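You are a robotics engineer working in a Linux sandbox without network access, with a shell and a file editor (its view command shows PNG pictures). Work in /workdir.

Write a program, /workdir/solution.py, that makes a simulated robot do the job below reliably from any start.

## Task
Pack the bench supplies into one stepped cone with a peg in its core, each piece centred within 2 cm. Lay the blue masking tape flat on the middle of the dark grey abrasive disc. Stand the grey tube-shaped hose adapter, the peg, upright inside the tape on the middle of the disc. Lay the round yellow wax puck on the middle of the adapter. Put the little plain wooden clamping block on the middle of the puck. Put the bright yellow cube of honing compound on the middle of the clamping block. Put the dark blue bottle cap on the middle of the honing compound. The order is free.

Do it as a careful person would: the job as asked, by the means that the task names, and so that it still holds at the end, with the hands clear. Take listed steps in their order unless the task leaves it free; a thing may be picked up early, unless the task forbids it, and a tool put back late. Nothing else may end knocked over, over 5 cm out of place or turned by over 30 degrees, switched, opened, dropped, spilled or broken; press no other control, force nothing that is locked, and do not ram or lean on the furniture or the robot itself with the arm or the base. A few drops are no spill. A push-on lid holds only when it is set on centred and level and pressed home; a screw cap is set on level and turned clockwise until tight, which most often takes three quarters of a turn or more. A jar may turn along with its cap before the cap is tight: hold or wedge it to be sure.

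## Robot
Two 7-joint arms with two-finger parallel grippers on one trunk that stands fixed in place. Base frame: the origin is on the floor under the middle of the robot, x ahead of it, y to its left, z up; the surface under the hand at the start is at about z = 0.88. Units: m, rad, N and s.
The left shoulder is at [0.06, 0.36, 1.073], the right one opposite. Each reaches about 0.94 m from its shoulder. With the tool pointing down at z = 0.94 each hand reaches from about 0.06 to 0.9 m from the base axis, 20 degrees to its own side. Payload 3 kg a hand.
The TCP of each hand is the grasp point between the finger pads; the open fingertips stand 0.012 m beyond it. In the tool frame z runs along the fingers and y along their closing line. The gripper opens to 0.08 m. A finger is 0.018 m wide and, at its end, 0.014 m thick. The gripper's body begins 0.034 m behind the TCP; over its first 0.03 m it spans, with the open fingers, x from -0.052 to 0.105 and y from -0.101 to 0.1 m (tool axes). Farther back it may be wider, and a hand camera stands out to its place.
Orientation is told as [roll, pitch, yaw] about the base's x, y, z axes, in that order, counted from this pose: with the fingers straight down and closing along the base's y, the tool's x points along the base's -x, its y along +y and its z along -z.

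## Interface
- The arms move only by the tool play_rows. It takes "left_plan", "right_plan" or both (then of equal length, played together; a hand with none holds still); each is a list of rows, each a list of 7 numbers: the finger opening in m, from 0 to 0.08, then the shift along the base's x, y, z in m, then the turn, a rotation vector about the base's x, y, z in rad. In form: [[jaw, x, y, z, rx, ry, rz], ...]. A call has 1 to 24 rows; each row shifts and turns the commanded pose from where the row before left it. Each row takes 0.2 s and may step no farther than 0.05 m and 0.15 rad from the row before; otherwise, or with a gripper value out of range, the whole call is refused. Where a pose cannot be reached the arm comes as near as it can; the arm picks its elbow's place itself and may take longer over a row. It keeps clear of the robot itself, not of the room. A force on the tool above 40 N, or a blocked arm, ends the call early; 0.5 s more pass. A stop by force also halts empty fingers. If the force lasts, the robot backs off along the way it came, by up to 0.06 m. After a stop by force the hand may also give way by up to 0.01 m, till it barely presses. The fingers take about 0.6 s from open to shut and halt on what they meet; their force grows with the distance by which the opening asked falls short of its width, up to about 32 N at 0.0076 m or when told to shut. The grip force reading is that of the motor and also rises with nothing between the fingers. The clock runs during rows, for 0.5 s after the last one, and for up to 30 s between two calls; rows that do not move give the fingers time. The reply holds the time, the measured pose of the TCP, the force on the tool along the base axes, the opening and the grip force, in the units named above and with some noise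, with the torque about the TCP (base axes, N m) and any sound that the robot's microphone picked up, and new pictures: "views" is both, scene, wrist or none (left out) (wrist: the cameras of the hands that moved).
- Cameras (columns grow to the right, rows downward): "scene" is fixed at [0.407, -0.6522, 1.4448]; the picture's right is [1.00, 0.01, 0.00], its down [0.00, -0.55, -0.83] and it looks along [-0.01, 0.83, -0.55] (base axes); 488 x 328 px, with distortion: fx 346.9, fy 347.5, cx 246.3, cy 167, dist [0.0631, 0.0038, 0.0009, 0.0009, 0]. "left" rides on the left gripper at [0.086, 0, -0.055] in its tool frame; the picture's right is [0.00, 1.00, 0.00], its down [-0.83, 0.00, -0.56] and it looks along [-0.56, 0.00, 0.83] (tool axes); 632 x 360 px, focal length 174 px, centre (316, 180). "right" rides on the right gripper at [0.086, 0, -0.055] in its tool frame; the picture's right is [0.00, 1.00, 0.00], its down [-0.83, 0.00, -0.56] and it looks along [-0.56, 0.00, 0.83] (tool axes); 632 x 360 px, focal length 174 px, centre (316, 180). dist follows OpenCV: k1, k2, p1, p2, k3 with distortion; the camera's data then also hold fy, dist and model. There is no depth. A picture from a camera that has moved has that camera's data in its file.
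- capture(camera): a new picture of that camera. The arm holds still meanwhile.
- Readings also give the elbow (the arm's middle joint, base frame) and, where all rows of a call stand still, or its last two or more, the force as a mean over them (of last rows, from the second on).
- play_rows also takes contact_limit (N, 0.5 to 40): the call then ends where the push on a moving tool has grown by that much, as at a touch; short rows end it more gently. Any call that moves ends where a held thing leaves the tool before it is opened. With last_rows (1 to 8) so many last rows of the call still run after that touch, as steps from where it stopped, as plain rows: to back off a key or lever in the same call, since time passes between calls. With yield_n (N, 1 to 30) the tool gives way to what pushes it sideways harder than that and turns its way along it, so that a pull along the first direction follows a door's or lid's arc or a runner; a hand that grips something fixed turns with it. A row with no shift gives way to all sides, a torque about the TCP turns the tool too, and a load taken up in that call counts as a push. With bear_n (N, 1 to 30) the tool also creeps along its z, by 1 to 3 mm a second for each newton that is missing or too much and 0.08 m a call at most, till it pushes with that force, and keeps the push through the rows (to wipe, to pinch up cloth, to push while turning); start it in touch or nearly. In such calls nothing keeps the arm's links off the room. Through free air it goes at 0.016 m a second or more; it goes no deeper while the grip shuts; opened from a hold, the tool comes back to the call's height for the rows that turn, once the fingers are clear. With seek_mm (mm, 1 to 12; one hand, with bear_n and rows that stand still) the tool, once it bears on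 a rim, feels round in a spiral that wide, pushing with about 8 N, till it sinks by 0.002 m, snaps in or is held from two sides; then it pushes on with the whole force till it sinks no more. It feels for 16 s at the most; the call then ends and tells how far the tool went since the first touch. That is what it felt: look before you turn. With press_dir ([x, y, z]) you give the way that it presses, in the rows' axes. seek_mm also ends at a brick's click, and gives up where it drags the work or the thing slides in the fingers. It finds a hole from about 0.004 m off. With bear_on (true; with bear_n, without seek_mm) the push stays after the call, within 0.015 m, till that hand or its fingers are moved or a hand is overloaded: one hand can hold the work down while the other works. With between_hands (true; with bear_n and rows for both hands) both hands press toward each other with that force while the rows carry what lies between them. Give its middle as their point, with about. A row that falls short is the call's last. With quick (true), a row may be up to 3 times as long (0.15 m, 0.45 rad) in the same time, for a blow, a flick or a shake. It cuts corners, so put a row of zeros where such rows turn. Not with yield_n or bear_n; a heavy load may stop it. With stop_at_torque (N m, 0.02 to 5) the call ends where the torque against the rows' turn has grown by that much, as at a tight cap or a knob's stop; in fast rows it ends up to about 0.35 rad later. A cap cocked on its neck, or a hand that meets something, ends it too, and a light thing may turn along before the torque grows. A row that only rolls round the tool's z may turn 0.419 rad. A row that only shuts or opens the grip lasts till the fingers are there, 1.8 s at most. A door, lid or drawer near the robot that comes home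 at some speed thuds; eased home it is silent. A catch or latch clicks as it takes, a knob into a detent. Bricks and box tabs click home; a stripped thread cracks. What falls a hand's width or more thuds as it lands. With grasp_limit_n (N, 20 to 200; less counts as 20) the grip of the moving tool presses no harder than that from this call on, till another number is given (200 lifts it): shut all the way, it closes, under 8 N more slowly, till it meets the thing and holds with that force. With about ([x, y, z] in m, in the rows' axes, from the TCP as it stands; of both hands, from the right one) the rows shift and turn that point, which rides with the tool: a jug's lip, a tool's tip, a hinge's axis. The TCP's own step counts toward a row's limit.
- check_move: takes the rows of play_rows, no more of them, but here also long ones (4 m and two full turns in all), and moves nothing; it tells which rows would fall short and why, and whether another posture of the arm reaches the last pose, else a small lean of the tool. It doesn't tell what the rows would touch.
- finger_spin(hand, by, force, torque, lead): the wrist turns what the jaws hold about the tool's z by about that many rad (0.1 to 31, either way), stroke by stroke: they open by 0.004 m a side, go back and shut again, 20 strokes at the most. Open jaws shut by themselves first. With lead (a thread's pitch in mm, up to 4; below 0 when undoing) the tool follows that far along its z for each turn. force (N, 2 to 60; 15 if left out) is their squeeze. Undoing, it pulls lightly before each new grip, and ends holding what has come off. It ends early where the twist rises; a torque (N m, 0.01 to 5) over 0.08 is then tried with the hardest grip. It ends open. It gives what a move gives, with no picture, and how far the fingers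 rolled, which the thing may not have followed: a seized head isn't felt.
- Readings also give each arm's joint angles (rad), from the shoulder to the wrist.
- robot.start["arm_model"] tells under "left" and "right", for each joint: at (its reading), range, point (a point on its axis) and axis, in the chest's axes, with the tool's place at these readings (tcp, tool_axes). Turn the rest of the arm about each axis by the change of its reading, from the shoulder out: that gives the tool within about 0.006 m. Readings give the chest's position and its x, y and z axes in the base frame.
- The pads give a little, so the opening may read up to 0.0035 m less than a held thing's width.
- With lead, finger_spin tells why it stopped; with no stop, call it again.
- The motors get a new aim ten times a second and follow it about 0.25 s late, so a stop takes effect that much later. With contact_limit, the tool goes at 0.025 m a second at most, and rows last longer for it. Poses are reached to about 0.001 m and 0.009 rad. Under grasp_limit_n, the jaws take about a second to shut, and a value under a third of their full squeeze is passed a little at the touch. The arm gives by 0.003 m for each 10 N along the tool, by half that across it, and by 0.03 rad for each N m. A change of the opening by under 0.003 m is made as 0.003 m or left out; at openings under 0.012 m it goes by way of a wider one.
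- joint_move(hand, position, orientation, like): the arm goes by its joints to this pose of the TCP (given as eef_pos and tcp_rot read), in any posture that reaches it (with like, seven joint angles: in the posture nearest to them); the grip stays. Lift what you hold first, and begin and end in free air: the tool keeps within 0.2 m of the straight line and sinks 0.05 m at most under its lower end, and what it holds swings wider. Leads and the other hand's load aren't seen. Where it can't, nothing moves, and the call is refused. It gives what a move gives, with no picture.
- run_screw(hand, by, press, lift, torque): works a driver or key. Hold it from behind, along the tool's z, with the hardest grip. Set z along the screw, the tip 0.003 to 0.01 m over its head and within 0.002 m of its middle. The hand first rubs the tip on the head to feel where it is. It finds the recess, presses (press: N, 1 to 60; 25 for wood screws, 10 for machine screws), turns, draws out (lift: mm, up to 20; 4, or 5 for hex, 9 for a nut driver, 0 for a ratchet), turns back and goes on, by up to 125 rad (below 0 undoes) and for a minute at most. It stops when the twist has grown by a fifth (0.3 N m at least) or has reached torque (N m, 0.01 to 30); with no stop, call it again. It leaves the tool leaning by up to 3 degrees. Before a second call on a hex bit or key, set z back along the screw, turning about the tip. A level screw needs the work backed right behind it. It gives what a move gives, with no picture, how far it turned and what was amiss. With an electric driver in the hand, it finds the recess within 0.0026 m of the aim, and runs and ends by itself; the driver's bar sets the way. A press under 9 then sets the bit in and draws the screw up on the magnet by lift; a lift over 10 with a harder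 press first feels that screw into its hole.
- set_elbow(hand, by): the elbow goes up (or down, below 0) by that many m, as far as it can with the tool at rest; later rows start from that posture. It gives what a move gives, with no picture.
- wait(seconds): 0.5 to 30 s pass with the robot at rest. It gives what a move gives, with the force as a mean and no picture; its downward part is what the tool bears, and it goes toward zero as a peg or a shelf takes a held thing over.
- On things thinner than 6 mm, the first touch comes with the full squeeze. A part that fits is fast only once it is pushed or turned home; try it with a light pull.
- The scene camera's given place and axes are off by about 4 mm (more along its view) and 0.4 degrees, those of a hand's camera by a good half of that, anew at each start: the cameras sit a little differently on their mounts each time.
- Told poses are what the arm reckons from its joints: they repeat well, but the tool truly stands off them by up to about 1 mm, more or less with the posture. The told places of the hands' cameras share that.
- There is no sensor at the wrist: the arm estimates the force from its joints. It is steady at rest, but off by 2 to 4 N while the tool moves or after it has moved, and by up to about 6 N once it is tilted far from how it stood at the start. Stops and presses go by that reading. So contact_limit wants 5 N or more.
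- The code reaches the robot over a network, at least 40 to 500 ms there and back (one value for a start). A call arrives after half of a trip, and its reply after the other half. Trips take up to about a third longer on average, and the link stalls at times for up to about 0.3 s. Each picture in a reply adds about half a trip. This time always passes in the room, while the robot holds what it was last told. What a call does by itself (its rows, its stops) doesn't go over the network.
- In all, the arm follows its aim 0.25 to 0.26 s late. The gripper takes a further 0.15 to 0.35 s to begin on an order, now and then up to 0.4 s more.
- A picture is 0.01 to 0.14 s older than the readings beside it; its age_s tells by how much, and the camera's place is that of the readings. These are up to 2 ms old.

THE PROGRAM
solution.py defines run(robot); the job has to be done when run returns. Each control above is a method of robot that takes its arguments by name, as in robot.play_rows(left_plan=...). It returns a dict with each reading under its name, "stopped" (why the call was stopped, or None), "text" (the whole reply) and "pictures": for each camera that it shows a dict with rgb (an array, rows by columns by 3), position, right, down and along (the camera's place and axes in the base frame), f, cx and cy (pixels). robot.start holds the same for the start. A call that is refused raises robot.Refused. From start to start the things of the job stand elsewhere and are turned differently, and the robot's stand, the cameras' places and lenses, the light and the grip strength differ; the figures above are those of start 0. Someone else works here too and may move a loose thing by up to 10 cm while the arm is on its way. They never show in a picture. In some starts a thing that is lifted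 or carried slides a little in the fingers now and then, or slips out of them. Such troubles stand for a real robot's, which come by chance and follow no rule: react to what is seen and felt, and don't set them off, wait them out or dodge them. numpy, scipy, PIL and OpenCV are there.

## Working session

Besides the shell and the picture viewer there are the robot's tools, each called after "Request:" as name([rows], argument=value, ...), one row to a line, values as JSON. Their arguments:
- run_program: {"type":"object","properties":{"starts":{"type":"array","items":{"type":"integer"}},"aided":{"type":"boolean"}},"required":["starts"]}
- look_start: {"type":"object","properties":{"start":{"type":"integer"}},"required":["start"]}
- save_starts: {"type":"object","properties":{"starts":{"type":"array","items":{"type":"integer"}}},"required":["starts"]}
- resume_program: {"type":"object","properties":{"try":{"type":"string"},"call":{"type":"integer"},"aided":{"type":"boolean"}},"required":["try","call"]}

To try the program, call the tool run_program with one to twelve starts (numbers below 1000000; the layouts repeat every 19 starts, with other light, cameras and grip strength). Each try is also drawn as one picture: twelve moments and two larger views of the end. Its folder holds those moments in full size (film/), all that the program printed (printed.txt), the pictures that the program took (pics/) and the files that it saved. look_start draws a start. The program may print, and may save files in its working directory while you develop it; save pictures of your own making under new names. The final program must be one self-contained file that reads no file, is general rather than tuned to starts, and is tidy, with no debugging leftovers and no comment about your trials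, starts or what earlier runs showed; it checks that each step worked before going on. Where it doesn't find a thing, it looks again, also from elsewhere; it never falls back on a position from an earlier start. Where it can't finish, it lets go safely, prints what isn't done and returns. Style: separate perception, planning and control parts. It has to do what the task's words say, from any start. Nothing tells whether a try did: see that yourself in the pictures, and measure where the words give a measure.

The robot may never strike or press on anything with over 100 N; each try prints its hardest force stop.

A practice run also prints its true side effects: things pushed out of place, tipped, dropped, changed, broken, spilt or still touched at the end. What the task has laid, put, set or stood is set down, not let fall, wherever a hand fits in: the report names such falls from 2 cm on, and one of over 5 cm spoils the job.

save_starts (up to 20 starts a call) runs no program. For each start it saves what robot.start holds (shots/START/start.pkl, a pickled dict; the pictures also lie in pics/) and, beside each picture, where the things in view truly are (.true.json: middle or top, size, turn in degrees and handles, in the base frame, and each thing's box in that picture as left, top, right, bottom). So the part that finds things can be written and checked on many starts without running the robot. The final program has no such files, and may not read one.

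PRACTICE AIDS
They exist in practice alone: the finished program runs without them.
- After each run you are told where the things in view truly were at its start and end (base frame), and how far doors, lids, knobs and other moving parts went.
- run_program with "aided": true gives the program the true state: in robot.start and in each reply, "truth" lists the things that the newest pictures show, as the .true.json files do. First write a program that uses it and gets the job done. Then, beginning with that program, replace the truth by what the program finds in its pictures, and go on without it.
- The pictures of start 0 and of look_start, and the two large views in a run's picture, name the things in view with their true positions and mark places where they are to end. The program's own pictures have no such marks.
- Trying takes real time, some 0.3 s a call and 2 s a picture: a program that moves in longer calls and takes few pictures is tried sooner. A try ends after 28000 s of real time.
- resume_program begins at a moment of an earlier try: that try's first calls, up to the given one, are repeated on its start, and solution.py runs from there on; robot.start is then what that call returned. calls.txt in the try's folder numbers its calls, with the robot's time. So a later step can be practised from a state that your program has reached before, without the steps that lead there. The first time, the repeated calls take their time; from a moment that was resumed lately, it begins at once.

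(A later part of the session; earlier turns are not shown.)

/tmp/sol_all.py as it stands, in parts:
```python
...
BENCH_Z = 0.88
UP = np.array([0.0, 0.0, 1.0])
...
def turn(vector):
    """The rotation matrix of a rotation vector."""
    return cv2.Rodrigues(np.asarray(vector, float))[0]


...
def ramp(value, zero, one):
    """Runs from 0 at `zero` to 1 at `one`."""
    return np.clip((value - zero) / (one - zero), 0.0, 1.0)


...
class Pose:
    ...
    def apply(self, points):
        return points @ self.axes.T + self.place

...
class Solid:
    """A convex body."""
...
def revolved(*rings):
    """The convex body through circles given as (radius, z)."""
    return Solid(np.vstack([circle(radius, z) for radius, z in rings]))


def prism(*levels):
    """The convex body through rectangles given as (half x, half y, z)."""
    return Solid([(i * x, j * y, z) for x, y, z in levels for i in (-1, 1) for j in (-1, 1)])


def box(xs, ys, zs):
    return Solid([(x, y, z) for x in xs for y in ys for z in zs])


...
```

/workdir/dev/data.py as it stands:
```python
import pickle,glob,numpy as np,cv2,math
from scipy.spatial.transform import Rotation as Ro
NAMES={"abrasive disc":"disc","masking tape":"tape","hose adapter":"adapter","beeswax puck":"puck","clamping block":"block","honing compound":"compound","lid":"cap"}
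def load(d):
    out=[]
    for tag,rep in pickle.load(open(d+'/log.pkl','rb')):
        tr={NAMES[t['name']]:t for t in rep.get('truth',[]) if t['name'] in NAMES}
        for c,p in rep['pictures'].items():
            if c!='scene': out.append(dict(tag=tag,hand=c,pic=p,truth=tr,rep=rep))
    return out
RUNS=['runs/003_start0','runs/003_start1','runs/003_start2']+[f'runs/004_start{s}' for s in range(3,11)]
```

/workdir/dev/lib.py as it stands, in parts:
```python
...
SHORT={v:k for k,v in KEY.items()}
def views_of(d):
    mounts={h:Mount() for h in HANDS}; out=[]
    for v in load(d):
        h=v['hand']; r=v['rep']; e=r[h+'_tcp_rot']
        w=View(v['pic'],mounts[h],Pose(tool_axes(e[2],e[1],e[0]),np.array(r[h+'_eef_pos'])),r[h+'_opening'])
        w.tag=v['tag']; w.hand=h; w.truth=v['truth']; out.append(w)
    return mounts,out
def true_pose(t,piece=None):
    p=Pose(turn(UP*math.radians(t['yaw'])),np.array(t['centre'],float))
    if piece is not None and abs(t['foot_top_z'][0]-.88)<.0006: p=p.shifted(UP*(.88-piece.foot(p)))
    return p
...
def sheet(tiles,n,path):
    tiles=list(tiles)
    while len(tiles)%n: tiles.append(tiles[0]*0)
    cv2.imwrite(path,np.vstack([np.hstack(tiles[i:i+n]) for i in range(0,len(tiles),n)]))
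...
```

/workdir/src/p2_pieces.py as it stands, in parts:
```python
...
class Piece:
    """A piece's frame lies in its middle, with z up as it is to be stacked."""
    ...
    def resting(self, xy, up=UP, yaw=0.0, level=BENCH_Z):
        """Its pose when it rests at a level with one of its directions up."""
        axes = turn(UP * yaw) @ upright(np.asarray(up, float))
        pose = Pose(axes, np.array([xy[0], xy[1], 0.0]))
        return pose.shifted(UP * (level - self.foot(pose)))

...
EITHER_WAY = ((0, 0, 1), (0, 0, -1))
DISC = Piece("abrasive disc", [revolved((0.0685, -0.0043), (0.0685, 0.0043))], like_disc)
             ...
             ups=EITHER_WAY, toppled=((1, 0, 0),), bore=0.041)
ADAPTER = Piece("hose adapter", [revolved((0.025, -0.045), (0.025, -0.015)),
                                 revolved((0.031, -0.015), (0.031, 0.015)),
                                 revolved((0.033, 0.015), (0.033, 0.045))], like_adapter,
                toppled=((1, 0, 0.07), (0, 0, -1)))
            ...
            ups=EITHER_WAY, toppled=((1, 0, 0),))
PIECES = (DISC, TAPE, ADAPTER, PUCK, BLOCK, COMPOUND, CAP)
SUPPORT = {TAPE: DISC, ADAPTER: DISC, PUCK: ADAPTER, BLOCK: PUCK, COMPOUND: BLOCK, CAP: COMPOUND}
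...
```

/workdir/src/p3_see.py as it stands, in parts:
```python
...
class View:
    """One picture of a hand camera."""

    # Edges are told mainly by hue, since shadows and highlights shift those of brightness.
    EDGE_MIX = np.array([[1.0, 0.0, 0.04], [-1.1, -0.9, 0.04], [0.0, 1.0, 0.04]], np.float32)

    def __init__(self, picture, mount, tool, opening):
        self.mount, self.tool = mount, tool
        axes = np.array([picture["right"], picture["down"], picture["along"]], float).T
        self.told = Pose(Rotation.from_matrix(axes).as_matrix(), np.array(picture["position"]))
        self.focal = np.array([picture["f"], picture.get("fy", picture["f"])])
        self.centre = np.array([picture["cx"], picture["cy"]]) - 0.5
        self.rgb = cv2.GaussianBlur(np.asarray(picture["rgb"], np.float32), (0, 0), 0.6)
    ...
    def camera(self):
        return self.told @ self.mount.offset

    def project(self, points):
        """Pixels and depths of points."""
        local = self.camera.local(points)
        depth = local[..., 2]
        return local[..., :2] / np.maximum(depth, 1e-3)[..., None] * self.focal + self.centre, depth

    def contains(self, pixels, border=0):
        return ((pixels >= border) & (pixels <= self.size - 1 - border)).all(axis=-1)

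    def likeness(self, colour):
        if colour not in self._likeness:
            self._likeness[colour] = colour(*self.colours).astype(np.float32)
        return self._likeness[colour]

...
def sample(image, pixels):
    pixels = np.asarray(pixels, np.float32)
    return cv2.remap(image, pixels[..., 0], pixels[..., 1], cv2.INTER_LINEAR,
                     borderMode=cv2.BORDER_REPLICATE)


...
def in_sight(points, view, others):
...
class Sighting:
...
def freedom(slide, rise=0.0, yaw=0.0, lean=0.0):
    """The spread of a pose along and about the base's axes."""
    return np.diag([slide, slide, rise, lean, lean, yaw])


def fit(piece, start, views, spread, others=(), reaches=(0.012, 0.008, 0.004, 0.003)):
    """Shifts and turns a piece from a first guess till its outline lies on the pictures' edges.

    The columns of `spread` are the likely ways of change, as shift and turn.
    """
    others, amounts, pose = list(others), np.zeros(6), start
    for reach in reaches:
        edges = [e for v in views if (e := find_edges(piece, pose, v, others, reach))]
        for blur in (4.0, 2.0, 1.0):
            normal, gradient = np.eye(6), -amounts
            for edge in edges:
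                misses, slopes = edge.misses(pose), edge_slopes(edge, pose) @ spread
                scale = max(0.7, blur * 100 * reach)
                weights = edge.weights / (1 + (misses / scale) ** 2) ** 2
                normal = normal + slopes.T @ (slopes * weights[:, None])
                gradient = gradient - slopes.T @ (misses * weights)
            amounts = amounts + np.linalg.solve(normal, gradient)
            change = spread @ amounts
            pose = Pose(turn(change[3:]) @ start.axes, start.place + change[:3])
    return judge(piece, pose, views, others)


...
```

View /workdir/runs/004_start5/film.png

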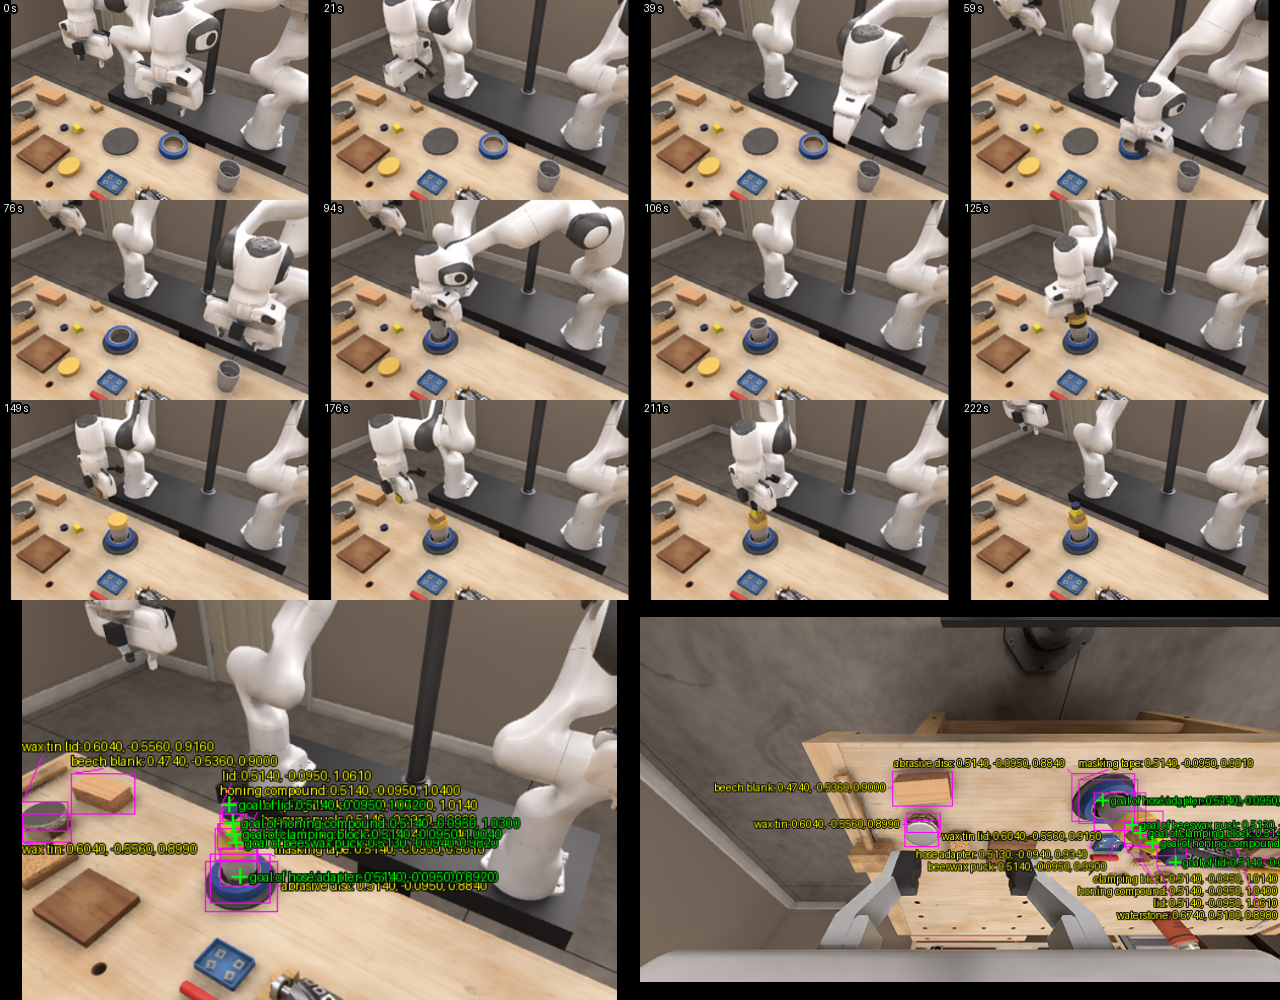

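```bash
cd /workdir; cat > /tmp/v1.py <<'E'
import sys; sys.path.insert(0,'dev')
from lib import *
m,V=views_of('runs/004_start5')
print([v.tag for v in V])
S=[v for v in V if v.tag=='survey']
sheet([np.clip(v.rgb[...,::-1],0,255).astype(np.uint8) for v in S],3,'dev/z.png')
E
python3 /tmp/v1.py
```

```text
['start', 'start', 'survey', 'survey', 'survey', 'survey', 'survey', 'survey', 'survey', 'survey', 'survey', 'survey', 'survey', 'survey', 'high masking tape', 'pre masking tape', 'lifted masking tape', 'risen masking tape', 'carried masking tape', 'low masking tape', 'placed masking tape', 'high hose adapter', 'pre hose adapter', 'lifted hose adapter', 'risen hose adapter', 'carried hose adapter', 'low hose adapter', 'placed hose adapter', 'high beeswax puck', 'pre beeswax puck', 'lifted beeswax puck', 'risen beeswax puck', 'carried beeswax puck', 'low beeswax puck', 'placed beeswax puck', 'high clamping block', 'pre clamping block', 'lifted clamping block', 'risen clamping block', 'carried clamping block', 'low clamping block', 'placed clamping block', 'high honing compound', 'pre honing compound', 'lifted honing compound', 'risen honing compound', 'carried honing compound', 'low honing compound', 'placed honing compound', 'high lid', 'pre lid', 'lifted lid', 'risen lid', 'carried lid', 'low lid', 'placed lid', 'end', 'end']
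```

View /workdir/dev/z.png

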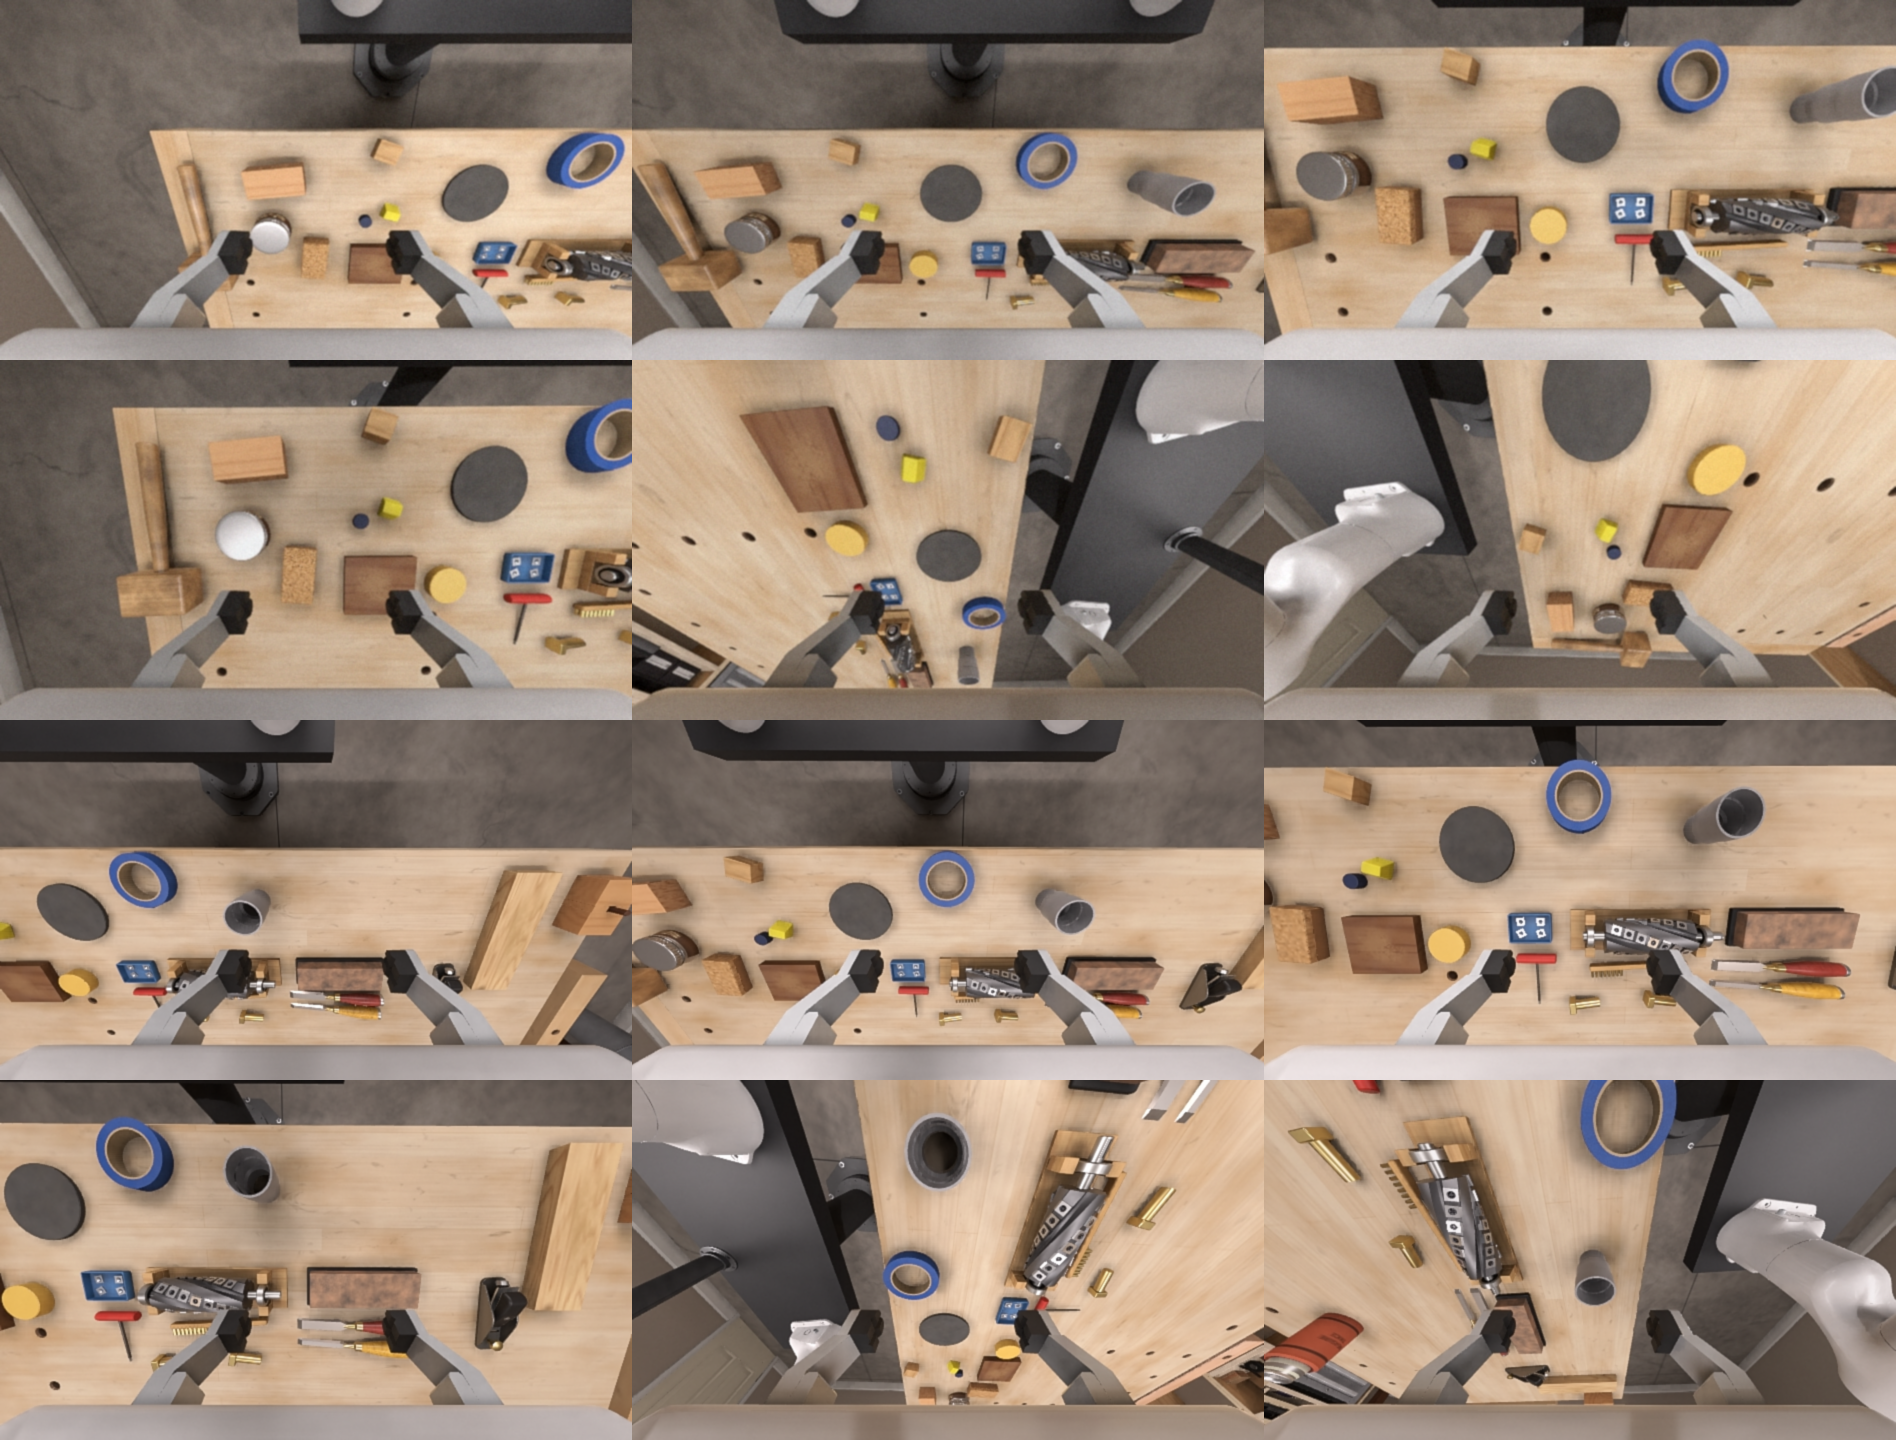

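```bash
cd /workdir; python3 - <<'E'
import re
p='src/p2_pieces.py'; s=open(p).read()
a=s.index('ADAPTER = Piece('); b=s.index('PIECES = (DISC')
s=s[:a]+'''ADAPTER = Piece("hose adapter", [revolved((0.026, -0.045), (0.029, -0.014)),
                                 revolved((0.031, -0.014), (0.032, 0.017)),
                                 revolved((0.033, 0.017), (0.0335, 0.045))], like_adapter,
                toppled=((1, 0, 0.1), (0, 0, -1)))
PUCK = Piece("wax puck", [revolved((0.0352, -0.011), (0.036, -0.009), (0.036, 0.009),
                                   (0.035, 0.011))], like_puck,
             ups=EITHER_WAY, toppled=((1, 0, 0),))
BLOCK = Piece("clamping block", [prism((0.024, 0.0198, -0.013), (0.024, 0.0198, 0.013))],
              like_block, round=False, ups=EITHER_WAY, toppled=((1, 0, 0), (0, 1, 0)))
COMPOUND = Piece("honing compound",
                 [Solid(np.vstack([
                     prism((0.016, 0.0174, -0.013), (0.017, 0.0187, -0.0105)).corners,
                     prism((0.017, 0.0097, 0.011), (0.016, 0.0075, 0.013)).corners
                     + (0, 0.0018, 0)]))], like_compound, round=False,
                 toppled=((0, -1, -0.33), (0, 1, -0.5), (1, 0, 0), (-1, 0, 0), (0, 0, -1)))
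CAP = Piece("bottle cap", [revolved((0.0148, -0.008), (0.0148, 0.006), (0.014, 0.008))], like_cap,
            ups=EITHER_WAY, toppled=((1, 0, 0),))
'''+s[b:]
open(p,'w').write(s)
p='src/p3_see.py'; s=open(p).read()
s=s.replace("[[1.0, 0.0, 0.04], [-1.1, -0.9, 0.04], [0.0, 1.0, 0.04]]","[[1.0, 0.0, 0.1], [-1.1, -0.9, 0.1], [0.0, 1.0, 0.1]]")
open(p,'w').write(s)
E
cat > src/p4_search.py <<'E'


class Chart:
    """A grid over the bench."""

    CELL = 0.005
    ORIGIN = np.array([0.15, -0.9])
    SHAPE = (181, 361)
    XY = np.moveaxis(np.indices(SHAPE), 0, -1) * CELL + ORIGIN

    @classmethod
    def cells(cls, points):
        """The indices of the cells under points."""
        index = np.rint((points[..., :2] - cls.ORIGIN) / cls.CELL).astype(int)
        return tuple(np.clip(index[..., k], 0, cls.SHAPE[k] - 1) for k in (0, 1))

    @classmethod
    def disk(cls, radius):
        span = np.arange(-math.ceil(radius / cls.CELL), math.ceil(radius / cls.CELL) + 1)
        return np.hypot(span[:, None], span) * cls.CELL <= radius + 1e-6

    @classmethod
    def widened(cls, heights, radius):
        return cv2.dilate(heights, cls.disk(radius).astype(np.uint8))

    @classmethod
    def ring_mean(cls, image, inner, outer):
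        span = np.arange(-math.ceil(outer / cls.CELL), math.ceil(outer / cls.CELL) + 1)
        radii = np.hypot(span[:, None], span) * cls.CELL
        kernel = ((radii >= inner) & (radii <= outer)).astype(np.float32)
        return cv2.filter2D(image, -1, kernel / kernel.sum(), borderType=cv2.BORDER_CONSTANT)

    @classmethod
    def seen_from(cls, view, image, field, z):
        """A picture laid on the grid at a height, and how much each cell counts in it."""
        pixels, depth = view.project(np.dstack([cls.XY, np.full(cls.SHAPE, z)]))
        pixels = np.clip(pixels, -9, 9999)
        counts = sample(field, pixels) * view.contains(pixels) * (depth > 0.03)
        return sample(image, pixels), (counts * ramp(depth, 0.8, 0.4)).astype(np.float32)


def field_without(view, bodies, border):
    """1 where neither the gripper nor one of the bodies stands in the picture."""
    mask = np.ones(view.open_field.shape, np.uint8)
    for solid, pose in bodies:
        pixels, depth = view.project(pose.apply(solid.corners))
        if depth.min() > 0.01:
            cv2.fillConvexPoly(mask, cv2.convexHull(pixels.round().astype(np.int32)), 0)
    return view.open_field * cv2.erode(mask, np.ones((2 * border + 1,) * 2, np.uint8))


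def likely_places(piece, views, others, levels, count):
    """Points at which the pictures agree on a patch of the piece's colour and size."""
    fields = [field_without(view, others, 0) for view in views]
    found = []
    for z in levels:
        total, weight = 0.0, 0.3
        for view, field in zip(views, fields):
            like, counts = Chart.seen_from(view, view.likeness(piece.colour), field, z)
            total, weight = total + like * counts, weight + counts
        colour = (total / weight).astype(np.float32)
        around = Chart.ring_mean(colour, piece.radius + 0.008, piece.radius + 0.022)
        score = Chart.ring_mean(colour, piece.bore, 0.85 * piece.radius + 0.002) - around
        if piece.bore:
            score -= 0.5 * Chart.ring_mean(colour, 0, 0.6 * piece.bore)
        peaks = (score == Chart.widened(score, 0.02)) & (score > 0.08)
        found += [(value, np.r_[xy, z]) for value, xy in zip(score[peaks], Chart.XY[peaks])]
    places = []
    for _, place in sorted(found, key=lambda item: -item[0]):
        if all(np.linalg.norm(place - other) > 0.025 for other in places):
            places.append(place)
    return places[:count]


def nearest_views(views, place, count):
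    """The pictures that show a place from closest by."""
    def shows(view):
        return in_sight(place[None], view, [])[0]
    return sorted(filter(shows, views), key=lambda v: np.linalg.norm(v.camera.place - place))[:count]


def first_guesses(piece, place, ups, level):
    for up in ups:
        if piece.round:
            yaws = [0.0] if abs(up[2]) == 1 else np.arange(12 if piece is ADAPTER else 6) * 0.524
        else:
            yaws = np.arange(12 if piece is COMPOUND else 6) * 0.524
        for yaw in yaws:
            yield piece.resting(place, up, yaw, level)


def best_fit(piece, guesses, views, spread, others):
    """Tries all guesses roughly and the best of them finely."""
    rough = [fit(piece, guess, views[:2], spread, others, (0.014, 0.007)) for guess in guesses]
    rough.sort(key=lambda sighting: -sighting.quality)
    return max((fit(piece, sighting.pose, views, spread, others) for sighting in rough[:3]),
               key=lambda sighting: sighting.quality)


def find_standing(piece, views, others):
    """The best sighting of a piece that stands on the bench the right way up."""
    best = UNSEEN
    middle = BENCH_Z + piece.height * (0.9 if piece.bore else 0.5)
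    for place in likely_places(piece, views, others, [middle], 4):
        guesses = first_guesses(piece, place, piece.ups[:1], BENCH_Z)
        sighting = best_fit(piece, guesses, nearest_views(views, place, 5), ON_LEVEL, others)
        if sighting.quality > best.quality:
            best = sighting
    return best
E
python3 - <<'E'
p='/workdir/src/p3_see.py'; s=open(p).read()
s=s.replace('''def fit(piece, start''','''UNSEEN = Sighting(None, 0.0, 0.0, 0.0)
ON_LEVEL = freedom(0.02, yaw=0.4)


def fit(piece, start''')
open(p,'w').write(s)
E
cat > /tmp/t3.py <<'E'
import sys; sys.path.insert(0,'dev')
from lib import *
np.set_printoptions(precision=1,suppress=True,linewidth=200)
for d in RUNS:
    mounts,V=views_of(d); S=[v for v in V if v.tag=='survey']
    tr={}
    for v in S: tr.update(v.truth)
    t0=time.time(); out=[]
    for p in PIECES:
        t=true_pose(tr[SHORT[p]],p)
        middle = BENCH_Z + p.height * (0.9 if p.bore else 0.5)
        res=[]
        for k,place in enumerate(likely_places(p,S,[],[middle],4)):
            s=best_fit(p,first_guesses(p,place,p.ups[:1],BENCH_Z),nearest_views(S,place,5),ON_LEVEL,[])
            res.append((np.linalg.norm(s.pose.place-t.place),s.quality,k))
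        good=[r for r in res if r[0]<.01]; bad=[r[1] for r in res if r[0]>=.01]
        out.append(f"{SHORT[p]} "+(f"#{good[0][2]} {good[0][0]*1000:.0f}mm {good[0][1]:.2f}" if good else 'MISS')+f"/{max(bad+[0]):.2f}")
    print(d[-7:],'%.1fs'%(time.time()-t0),' | '.join(out))
E
python3 /tmp/t3.py; grep -h -A2 "^touch" runs/004_start5/printed.txt | cut -c1-220 | head -30
```

```text
_start0 3.1s disc #0 1mm 0.91/0.14 | tape #0 1mm 0.72/0.01 | adapter #3 2mm 0.56/0.22 | puck #0 1mm 0.51/0.20 | block #0 4mm 0.79/0.41 | compound #0 1mm 0.82/0.00 | cap #0 2mm 0.82/0.12
_start1 3.0s disc #0 2mm 0.72/0.14 | tape #0 3mm 0.77/0.02 | adapter MISS/0.21 | puck #0 2mm 0.88/0.17 | block #0 1mm 0.93/0.35 | compound #0 1mm 0.97/0.01 | cap #0 1mm 0.99/0.19
_start2 2.6s disc #0 1mm 0.95/0.17 | tape #0 1mm 0.95/0.02 | adapter MISS/0.22 | puck #0 1mm 0.98/0.19 | block #0 1mm 0.93/0.55 | compound #0 1mm 0.94/0.00 | cap #0 1mm 0.85/0.23
_start3 5.5s disc #0 1mm 0.93/0.15 | tape #0 2mm 0.90/0.01 | adapter MISS/0.20 | puck #0 1mm 0.97/0.13 | block #0 1mm 0.96/0.48 | compound #0 1mm 0.92/0.00 | cap #0 1mm 0.91/0.17
_start4 3.0s disc #0 3mm 0.88/0.15 | tape #0 2mm 0.79/0.01 | adapter MISS/0.19 | puck #0 3mm 0.71/0.18 | block #0 4mm 0.72/0.50 | compound #0 2mm 0.67/0.04 | cap #0 3mm 0.71/0.19
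_start5 3.0s disc #0 2mm 0.87/0.20 | tape #0 1mm 0.98/0.02 | adapter #3 1mm 0.82/0.16 | puck #0 3mm 0.74/0.25 | block #0 1mm 0.80/0.46 | compound #0 2mm 0.77/0.00 | cap #0 2mm 0.80/0.16
_start6 2.6s disc #0 3mm 0.71/0.16 | tape #0 1mm 0.84/0.01 | adapter MISS/0.20 | puck #0 3mm 0.74/0.15 | block #0 4mm 0.65/0.44 | compound #0 3mm 0.67/0.00 | cap #0 2mm 0.80/0.14
_start7 2.9s disc #0 2mm 0.86/0.08 | tape #0 3mm 0.94/0.01 | adapter MISS/0.17 | puck #0 2mm 0.76/0.18 | block #0 3mm 0.85/0.46 | compound #0 1mm 0.95/0.00 | cap #0 1mm 0.90/0.20
_start8 2.8s disc #0 1mm 0.87/0.21 | tape #0 1mm 0.89/0.02 | adapter MISS/0.22 | puck #0 1mm 0.87/0.19 | block #0 1mm 0.86/0.33 | compound #0 2mm 0.84/0.00 | cap #0 2mm 0.80/0.22
_start9 2.7s disc #0 2mm 0.86/0.26 | tape #0 0mm 0.85/0.02 | adapter MISS/0.20 | puck #0 4mm 0.82/0.16 | block #0 2mm 0.87/0.51 | compound #0 3mm 0.56/0.00 | cap #0 3mm 0.73/0.17
start10 2.7s disc #0 3mm 0.72/0.16 | tape #0 2mm 0.88/0.02 | adapter #3 2mm 0.93/0.20 | puck #0 4mm 0.65/0.17 | block #0 2mm 0.86/0.37 | compound #0 4mm 0.61/0.00 | cap #0 3mm 0.78/0.13
touch left t 70.2 want [ 0.5127 -0.0488  0.8959] at [0.5128, -0.0489, 0.9035] [-0.004, 0.002, 0.0] F [1.7, 0.2, 0.6] open 0.0172 24.5
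   truth masking tape [0.514, -0.095, 0.902] 100.0 0 [0.889, 0.914]
grip left t 71.4 F [1.6, 0.1, 0.4] T [-0.04, 0.24, 0.18] open 0.0452 0.1
--
touch left t 98.5 want [ 0.5131 -0.0946  0.9498] at [0.5128, -0.0948, 0.9573] [0.004, -0.002, 0.0] F [0.1, 0.4, 1.0] open 0.0665 24.0
   truth hose adapter [0.513, -0.095, 0.934] -164.0 0 [0.889, 0.979]
grip left t 99.5 F [-0.1, 0.3, 0.9] T [-0.04, -0.13, 0.36] open 0.08 0.2
--
touch right t 130.4 want [ 0.514  -0.0954  0.9844] at [0.5137, -0.095, 0.992] [-0.003, -0.004, 1.047] F [1.3, 1.0, 1.1] open 0.073 23.3
   truth beeswax puck [0.514, -0.095, 0.99] -159.0 0 [0.979, 1.001]
grip right t 131.4 F [1.3, 0.9, 0.8] T [-0.11, 0.26, 0.07] open 0.08 0.1
--
touch right t 157.2 want [ 0.514  -0.0948  1.0083] at [0.5138, -0.0947, 1.0164] [0.002, -0.003, -0.332] F [-0.3, 0.3, -0.4] open 0.0477 24.6
   truth clamping block [0.514, -0.095, 1.014] 72.0 1 [1.001, 1.028]
grip right t 158.2 F [-0.7, 0.2, -1.2] T [-0.15, 0.03, -0.01] open 0.0647 0.0
--
touch right t 184.0 want [ 0.5143 -0.0952  1.0341] at [0.5143, -0.0955, 1.0417] [0.002, -0.002, -0.277] F [-0.3, -0.6, 3.1] open 0.0357 24.0
   truth honing compound [0.514, -0.095, 1.04] -106.0 0 [1.027, 1.053]
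grip right t 185.5 F [-0.6, -0.6, 2.5] T [0.08, 0.01, -0.03] open 0.0547 0.0
--
touch right t 210.8 want [ 0.5132 -0.0951  1.0589] at [0.5135, -0.0948, 1.0663] [0.002, -0.005, -0.257] F [0.4, 1.0, 0.0] open 0.0286 24.0
   truth lid [0.514, -0.095, 1.061] -90.0 0 [1.053, 1.069]
grip right t 211.8 F [0.3, 1.2, -0.6] T [-0.26, 0.13, -0.01] open 0.0496 0.0
```

```bash
cd /workdir; cat > /tmp/t4.py <<'E'
import sys; sys.path.insert(0,'dev')
from lib import *
T=[]
for d in (RUNS[1],RUNS[4]):
    mounts,V=views_of(d); S=[v for v in V if v.tag=='survey']
    for col,z in ((like_adapter,.925),(like_bench,.88)):
        total,weight=0,.3
        for v in S:
            l,c=Chart.seen_from(v,v.likeness(col),v.open_field,z); total=total+l*c; weight=weight+c
        T.append(cv2.resize((total/weight*255).astype(np.uint8),None,fx=2,fy=2))
sheet(T,2,'dev/z.png')
E
python3 /tmp/t4.py
```

```text
(no output)
```

View /workdir/dev/z.png

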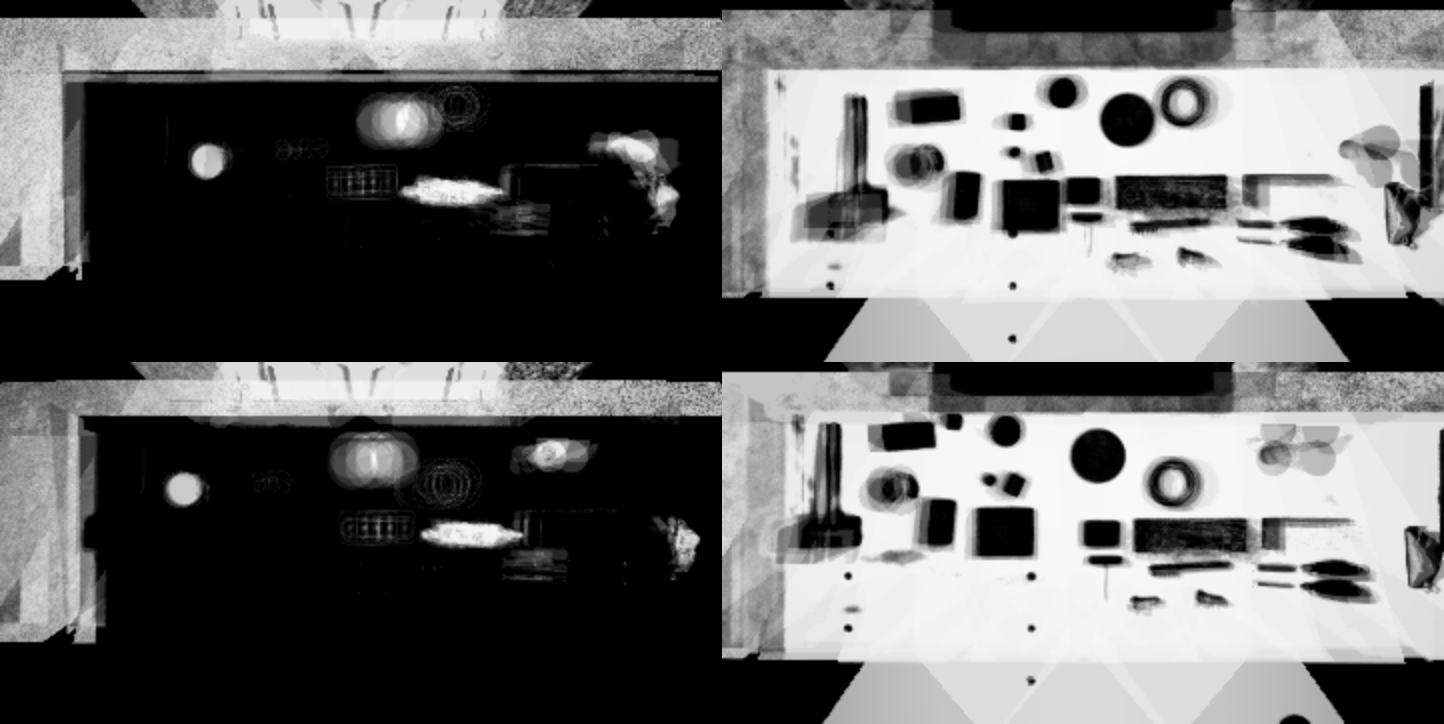

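```bash
cd /workdir; cat > /tmp/t5.py <<'E'
import sys; sys.path.insert(0,'dev')
from lib import *
np.set_printoptions(precision=2,suppress=True,linewidth=200)
for d in RUNS:
    mounts,V=views_of(d); S=[v for v in V if v.tag=='survey']
    tr={}; allt={}
    for v in S: tr.update(v.truth)
    for x in load(d):
        if x['tag']=='survey': allt.update({t['name']:t for t in x['rep']['truth']})
    B=[];A=[]
    for v in S:
        bodies=[(box(*[(-s/2-.004,s/2+.004) for s in t['size']]),Pose(turn(UP*math.radians(t['yaw'])),np.array(t['centre']))) for t in allt.values()]
        f=field_without(v,bodies,3)
        g=np.mgrid[.39:.72:.004,-.55:.6:.004].reshape(2,-1).T; px,dp=v.project(np.c_[g,np.full(len(g),.88)])
        px=px[v.contains(px,1)&(dp>.05)&(dp<.5)].round().astype(int); px=px[f[px[:,1],px[:,0]]>0]
        B.append(np.array([c[px[:,1],px[:,0]] for c in v.colours]).T)
        m=(field_without(v,[(revolved((.02,-.04),(.028,.04)),true_pose(tr['adapter']))],0)==0)&(v.open_field>0)
        A.append(np.array([c[m] for c in v.colours]).T)
    B=np.vstack(B);A=np.vstack(A)
    print(d[-7:],'bench r-b',np.percentile(B[:,0]-B[:,1],[.5,2,10,90,98,99.5]),'light',np.percentile(B[:,2],[1,10,99]),'adapter',np.percentile(A[:,0]-A[:,1],[10,50,90,98]),np.percentile(A[:,2],[50,90,98]))
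print({n:(t['size'],t['centre']) for n,t in allt.items()})
E
python3 /tmp/t5.py
```

```text
_start0 bench r-b [-0.16 -0.07 -0.05  0.08  0.16  0.22] light [-0.34 -0.12  0.15] adapter [-0.27 -0.2  -0.11  0.05] [-0.66 -0.36 -0.19]
_start1 bench r-b [-0.17 -0.07 -0.05  0.07  0.12  0.17] light [-0.31 -0.09  0.16] adapter [-0.28 -0.2  -0.11 -0.07] [-0.54 -0.26 -0.17]
_start2 bench r-b [-0.08 -0.07 -0.05  0.05  0.1   0.16] light [-0.27 -0.1   0.13] adapter [-0.28 -0.22 -0.13  0.05] [-0.69 -0.48 -0.2 ]
_start3 bench r-b [-0.2  -0.07 -0.05  0.08  0.15  0.62] light [-0.88 -0.1   0.16] adapter [-0.28 -0.15 -0.1   0.12] [-0.74 -0.49 -0.42]
_start4 bench r-b [-0.08 -0.07 -0.05  0.1   0.16  0.19] light [-0.3  -0.09  0.17] adapter [-0.29 -0.19 -0.12  0.06] [-0.67 -0.49 -0.18]
_start5 bench r-b [-0.07 -0.06 -0.05  0.04  0.08  0.11] light [-0.21 -0.07  0.17] adapter [-0.29 -0.25 -0.1   0.09] [-0.74 -0.38 -0.15]
_start6 bench r-b [-0.2  -0.07 -0.05  0.09  0.14  0.44] light [-0.58 -0.11  0.15] adapter [-0.3  -0.19 -0.12 -0.09] [-0.61 -0.44 -0.29]
_start7 bench r-b [-0.15 -0.07 -0.05  0.06  0.13  0.17] light [-0.27 -0.1   0.14] adapter [-0.28 -0.18 -0.13 -0.11] [-0.57 -0.33 -0.19]
_start8 bench r-b [-0.13 -0.08 -0.05  0.07  0.13  0.18] light [-0.31 -0.09  0.18] adapter [-0.27 -0.19 -0.11  0.  ] [-0.65 -0.33 -0.12]
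_start9 bench r-b [-0.1  -0.07 -0.05  0.05  0.11  0.18] light [-0.29 -0.11  0.16] adapter [-0.28 -0.18 -0.11  0.05] [-0.64 -0.44 -0.13]
start10 bench r-b [-0.08 -0.07 -0.05  0.1   0.15  0.18] light [-0.28 -0.1   0.18] adapter [-0.3  -0.2  -0.13 -0.08] [-0.56 -0.33 -0.09]
{'masking tape': ([0.112, 0.112, 0.025], [0.349, 0.247, 0.892]), 'abrasive disc': ([0.137, 0.137, 0.009], [0.39, 0.024, 0.884]), 'hose adapter': ([0.068, 0.066, 0.09], [0.413, 0.547, 0.925]), 'beeswax puck': ([0.072, 0.072, 0.022], [0.331, -0.144, 0.891]), 'clamping block': ([0.048, 0.04, 0.026], [0.616, -0.071, 0.893]), 'honing compound': ([0.036, 0.04, 0.026], [0.439, -0.341, 0.893]), 'lid': ([0.03, 0.03, 0.016], [0.438, -0.23, 0.888]), 'wax tin lid': ([0.088, 0.087, 0.01], [0.462, -0.45, 0.916]), 'wax tin': ([0.089, 0.089, 0.038], [0.462, -0.45, 0.899]), 'beech blank': ([0.12, 0.06, 0.04], [0.332, -0.43, 0.9]), 'sanding block': ([0.11, 0.062, 0.03], [0.542, -0.35, 0.895]), 'wooden mallet': ([0.307, 0.115, 0.061], [0.452, -0.61, 0.91]), 'waterstone': ([0.22, 0.08, 0.036], [0.574, 0.56, 0.898]), 'worn carbide insert': ([0.015, 0.015, 0.002], [0.579, 0.27, 0.954]), 'walnut panel': ([0.14, 0.12, 0.018], [0.567, -0.19, 0.889]), 'helical cutterhead': ([0.25, 0.066, 0.065], [0.579, 0.28, 0.923]), 'carbide insert': ([0.015, 0.015, 0.002], [0.586, 0.07, 0.885]), 'insert tray': ([0.085, 0.06, 0.016], [0.574, 0.05, 0.888]), 'star wrench': ([0.08, 0.12, 0.02], [0.69, 0.06, 0.889]), 'bench dog': ([0.025, 0.025, 0.064], [0.734, 0.319, 0.891]), 'cutterhead cradle': ([0.28, 0.084, 0.046], [0.579, 0.27, 0.903]), 'bench chisel': ([0.031, 0.25, 0.031], [0.659, 0.554, 0.891]), 'insert screw': ([0.01, 0.01, 0.008], [0.579, 0.27, 0.951]), 'brass brush': ([0.2, 0.018, 0.026], [0.661, 0.269, 0.889])}
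```

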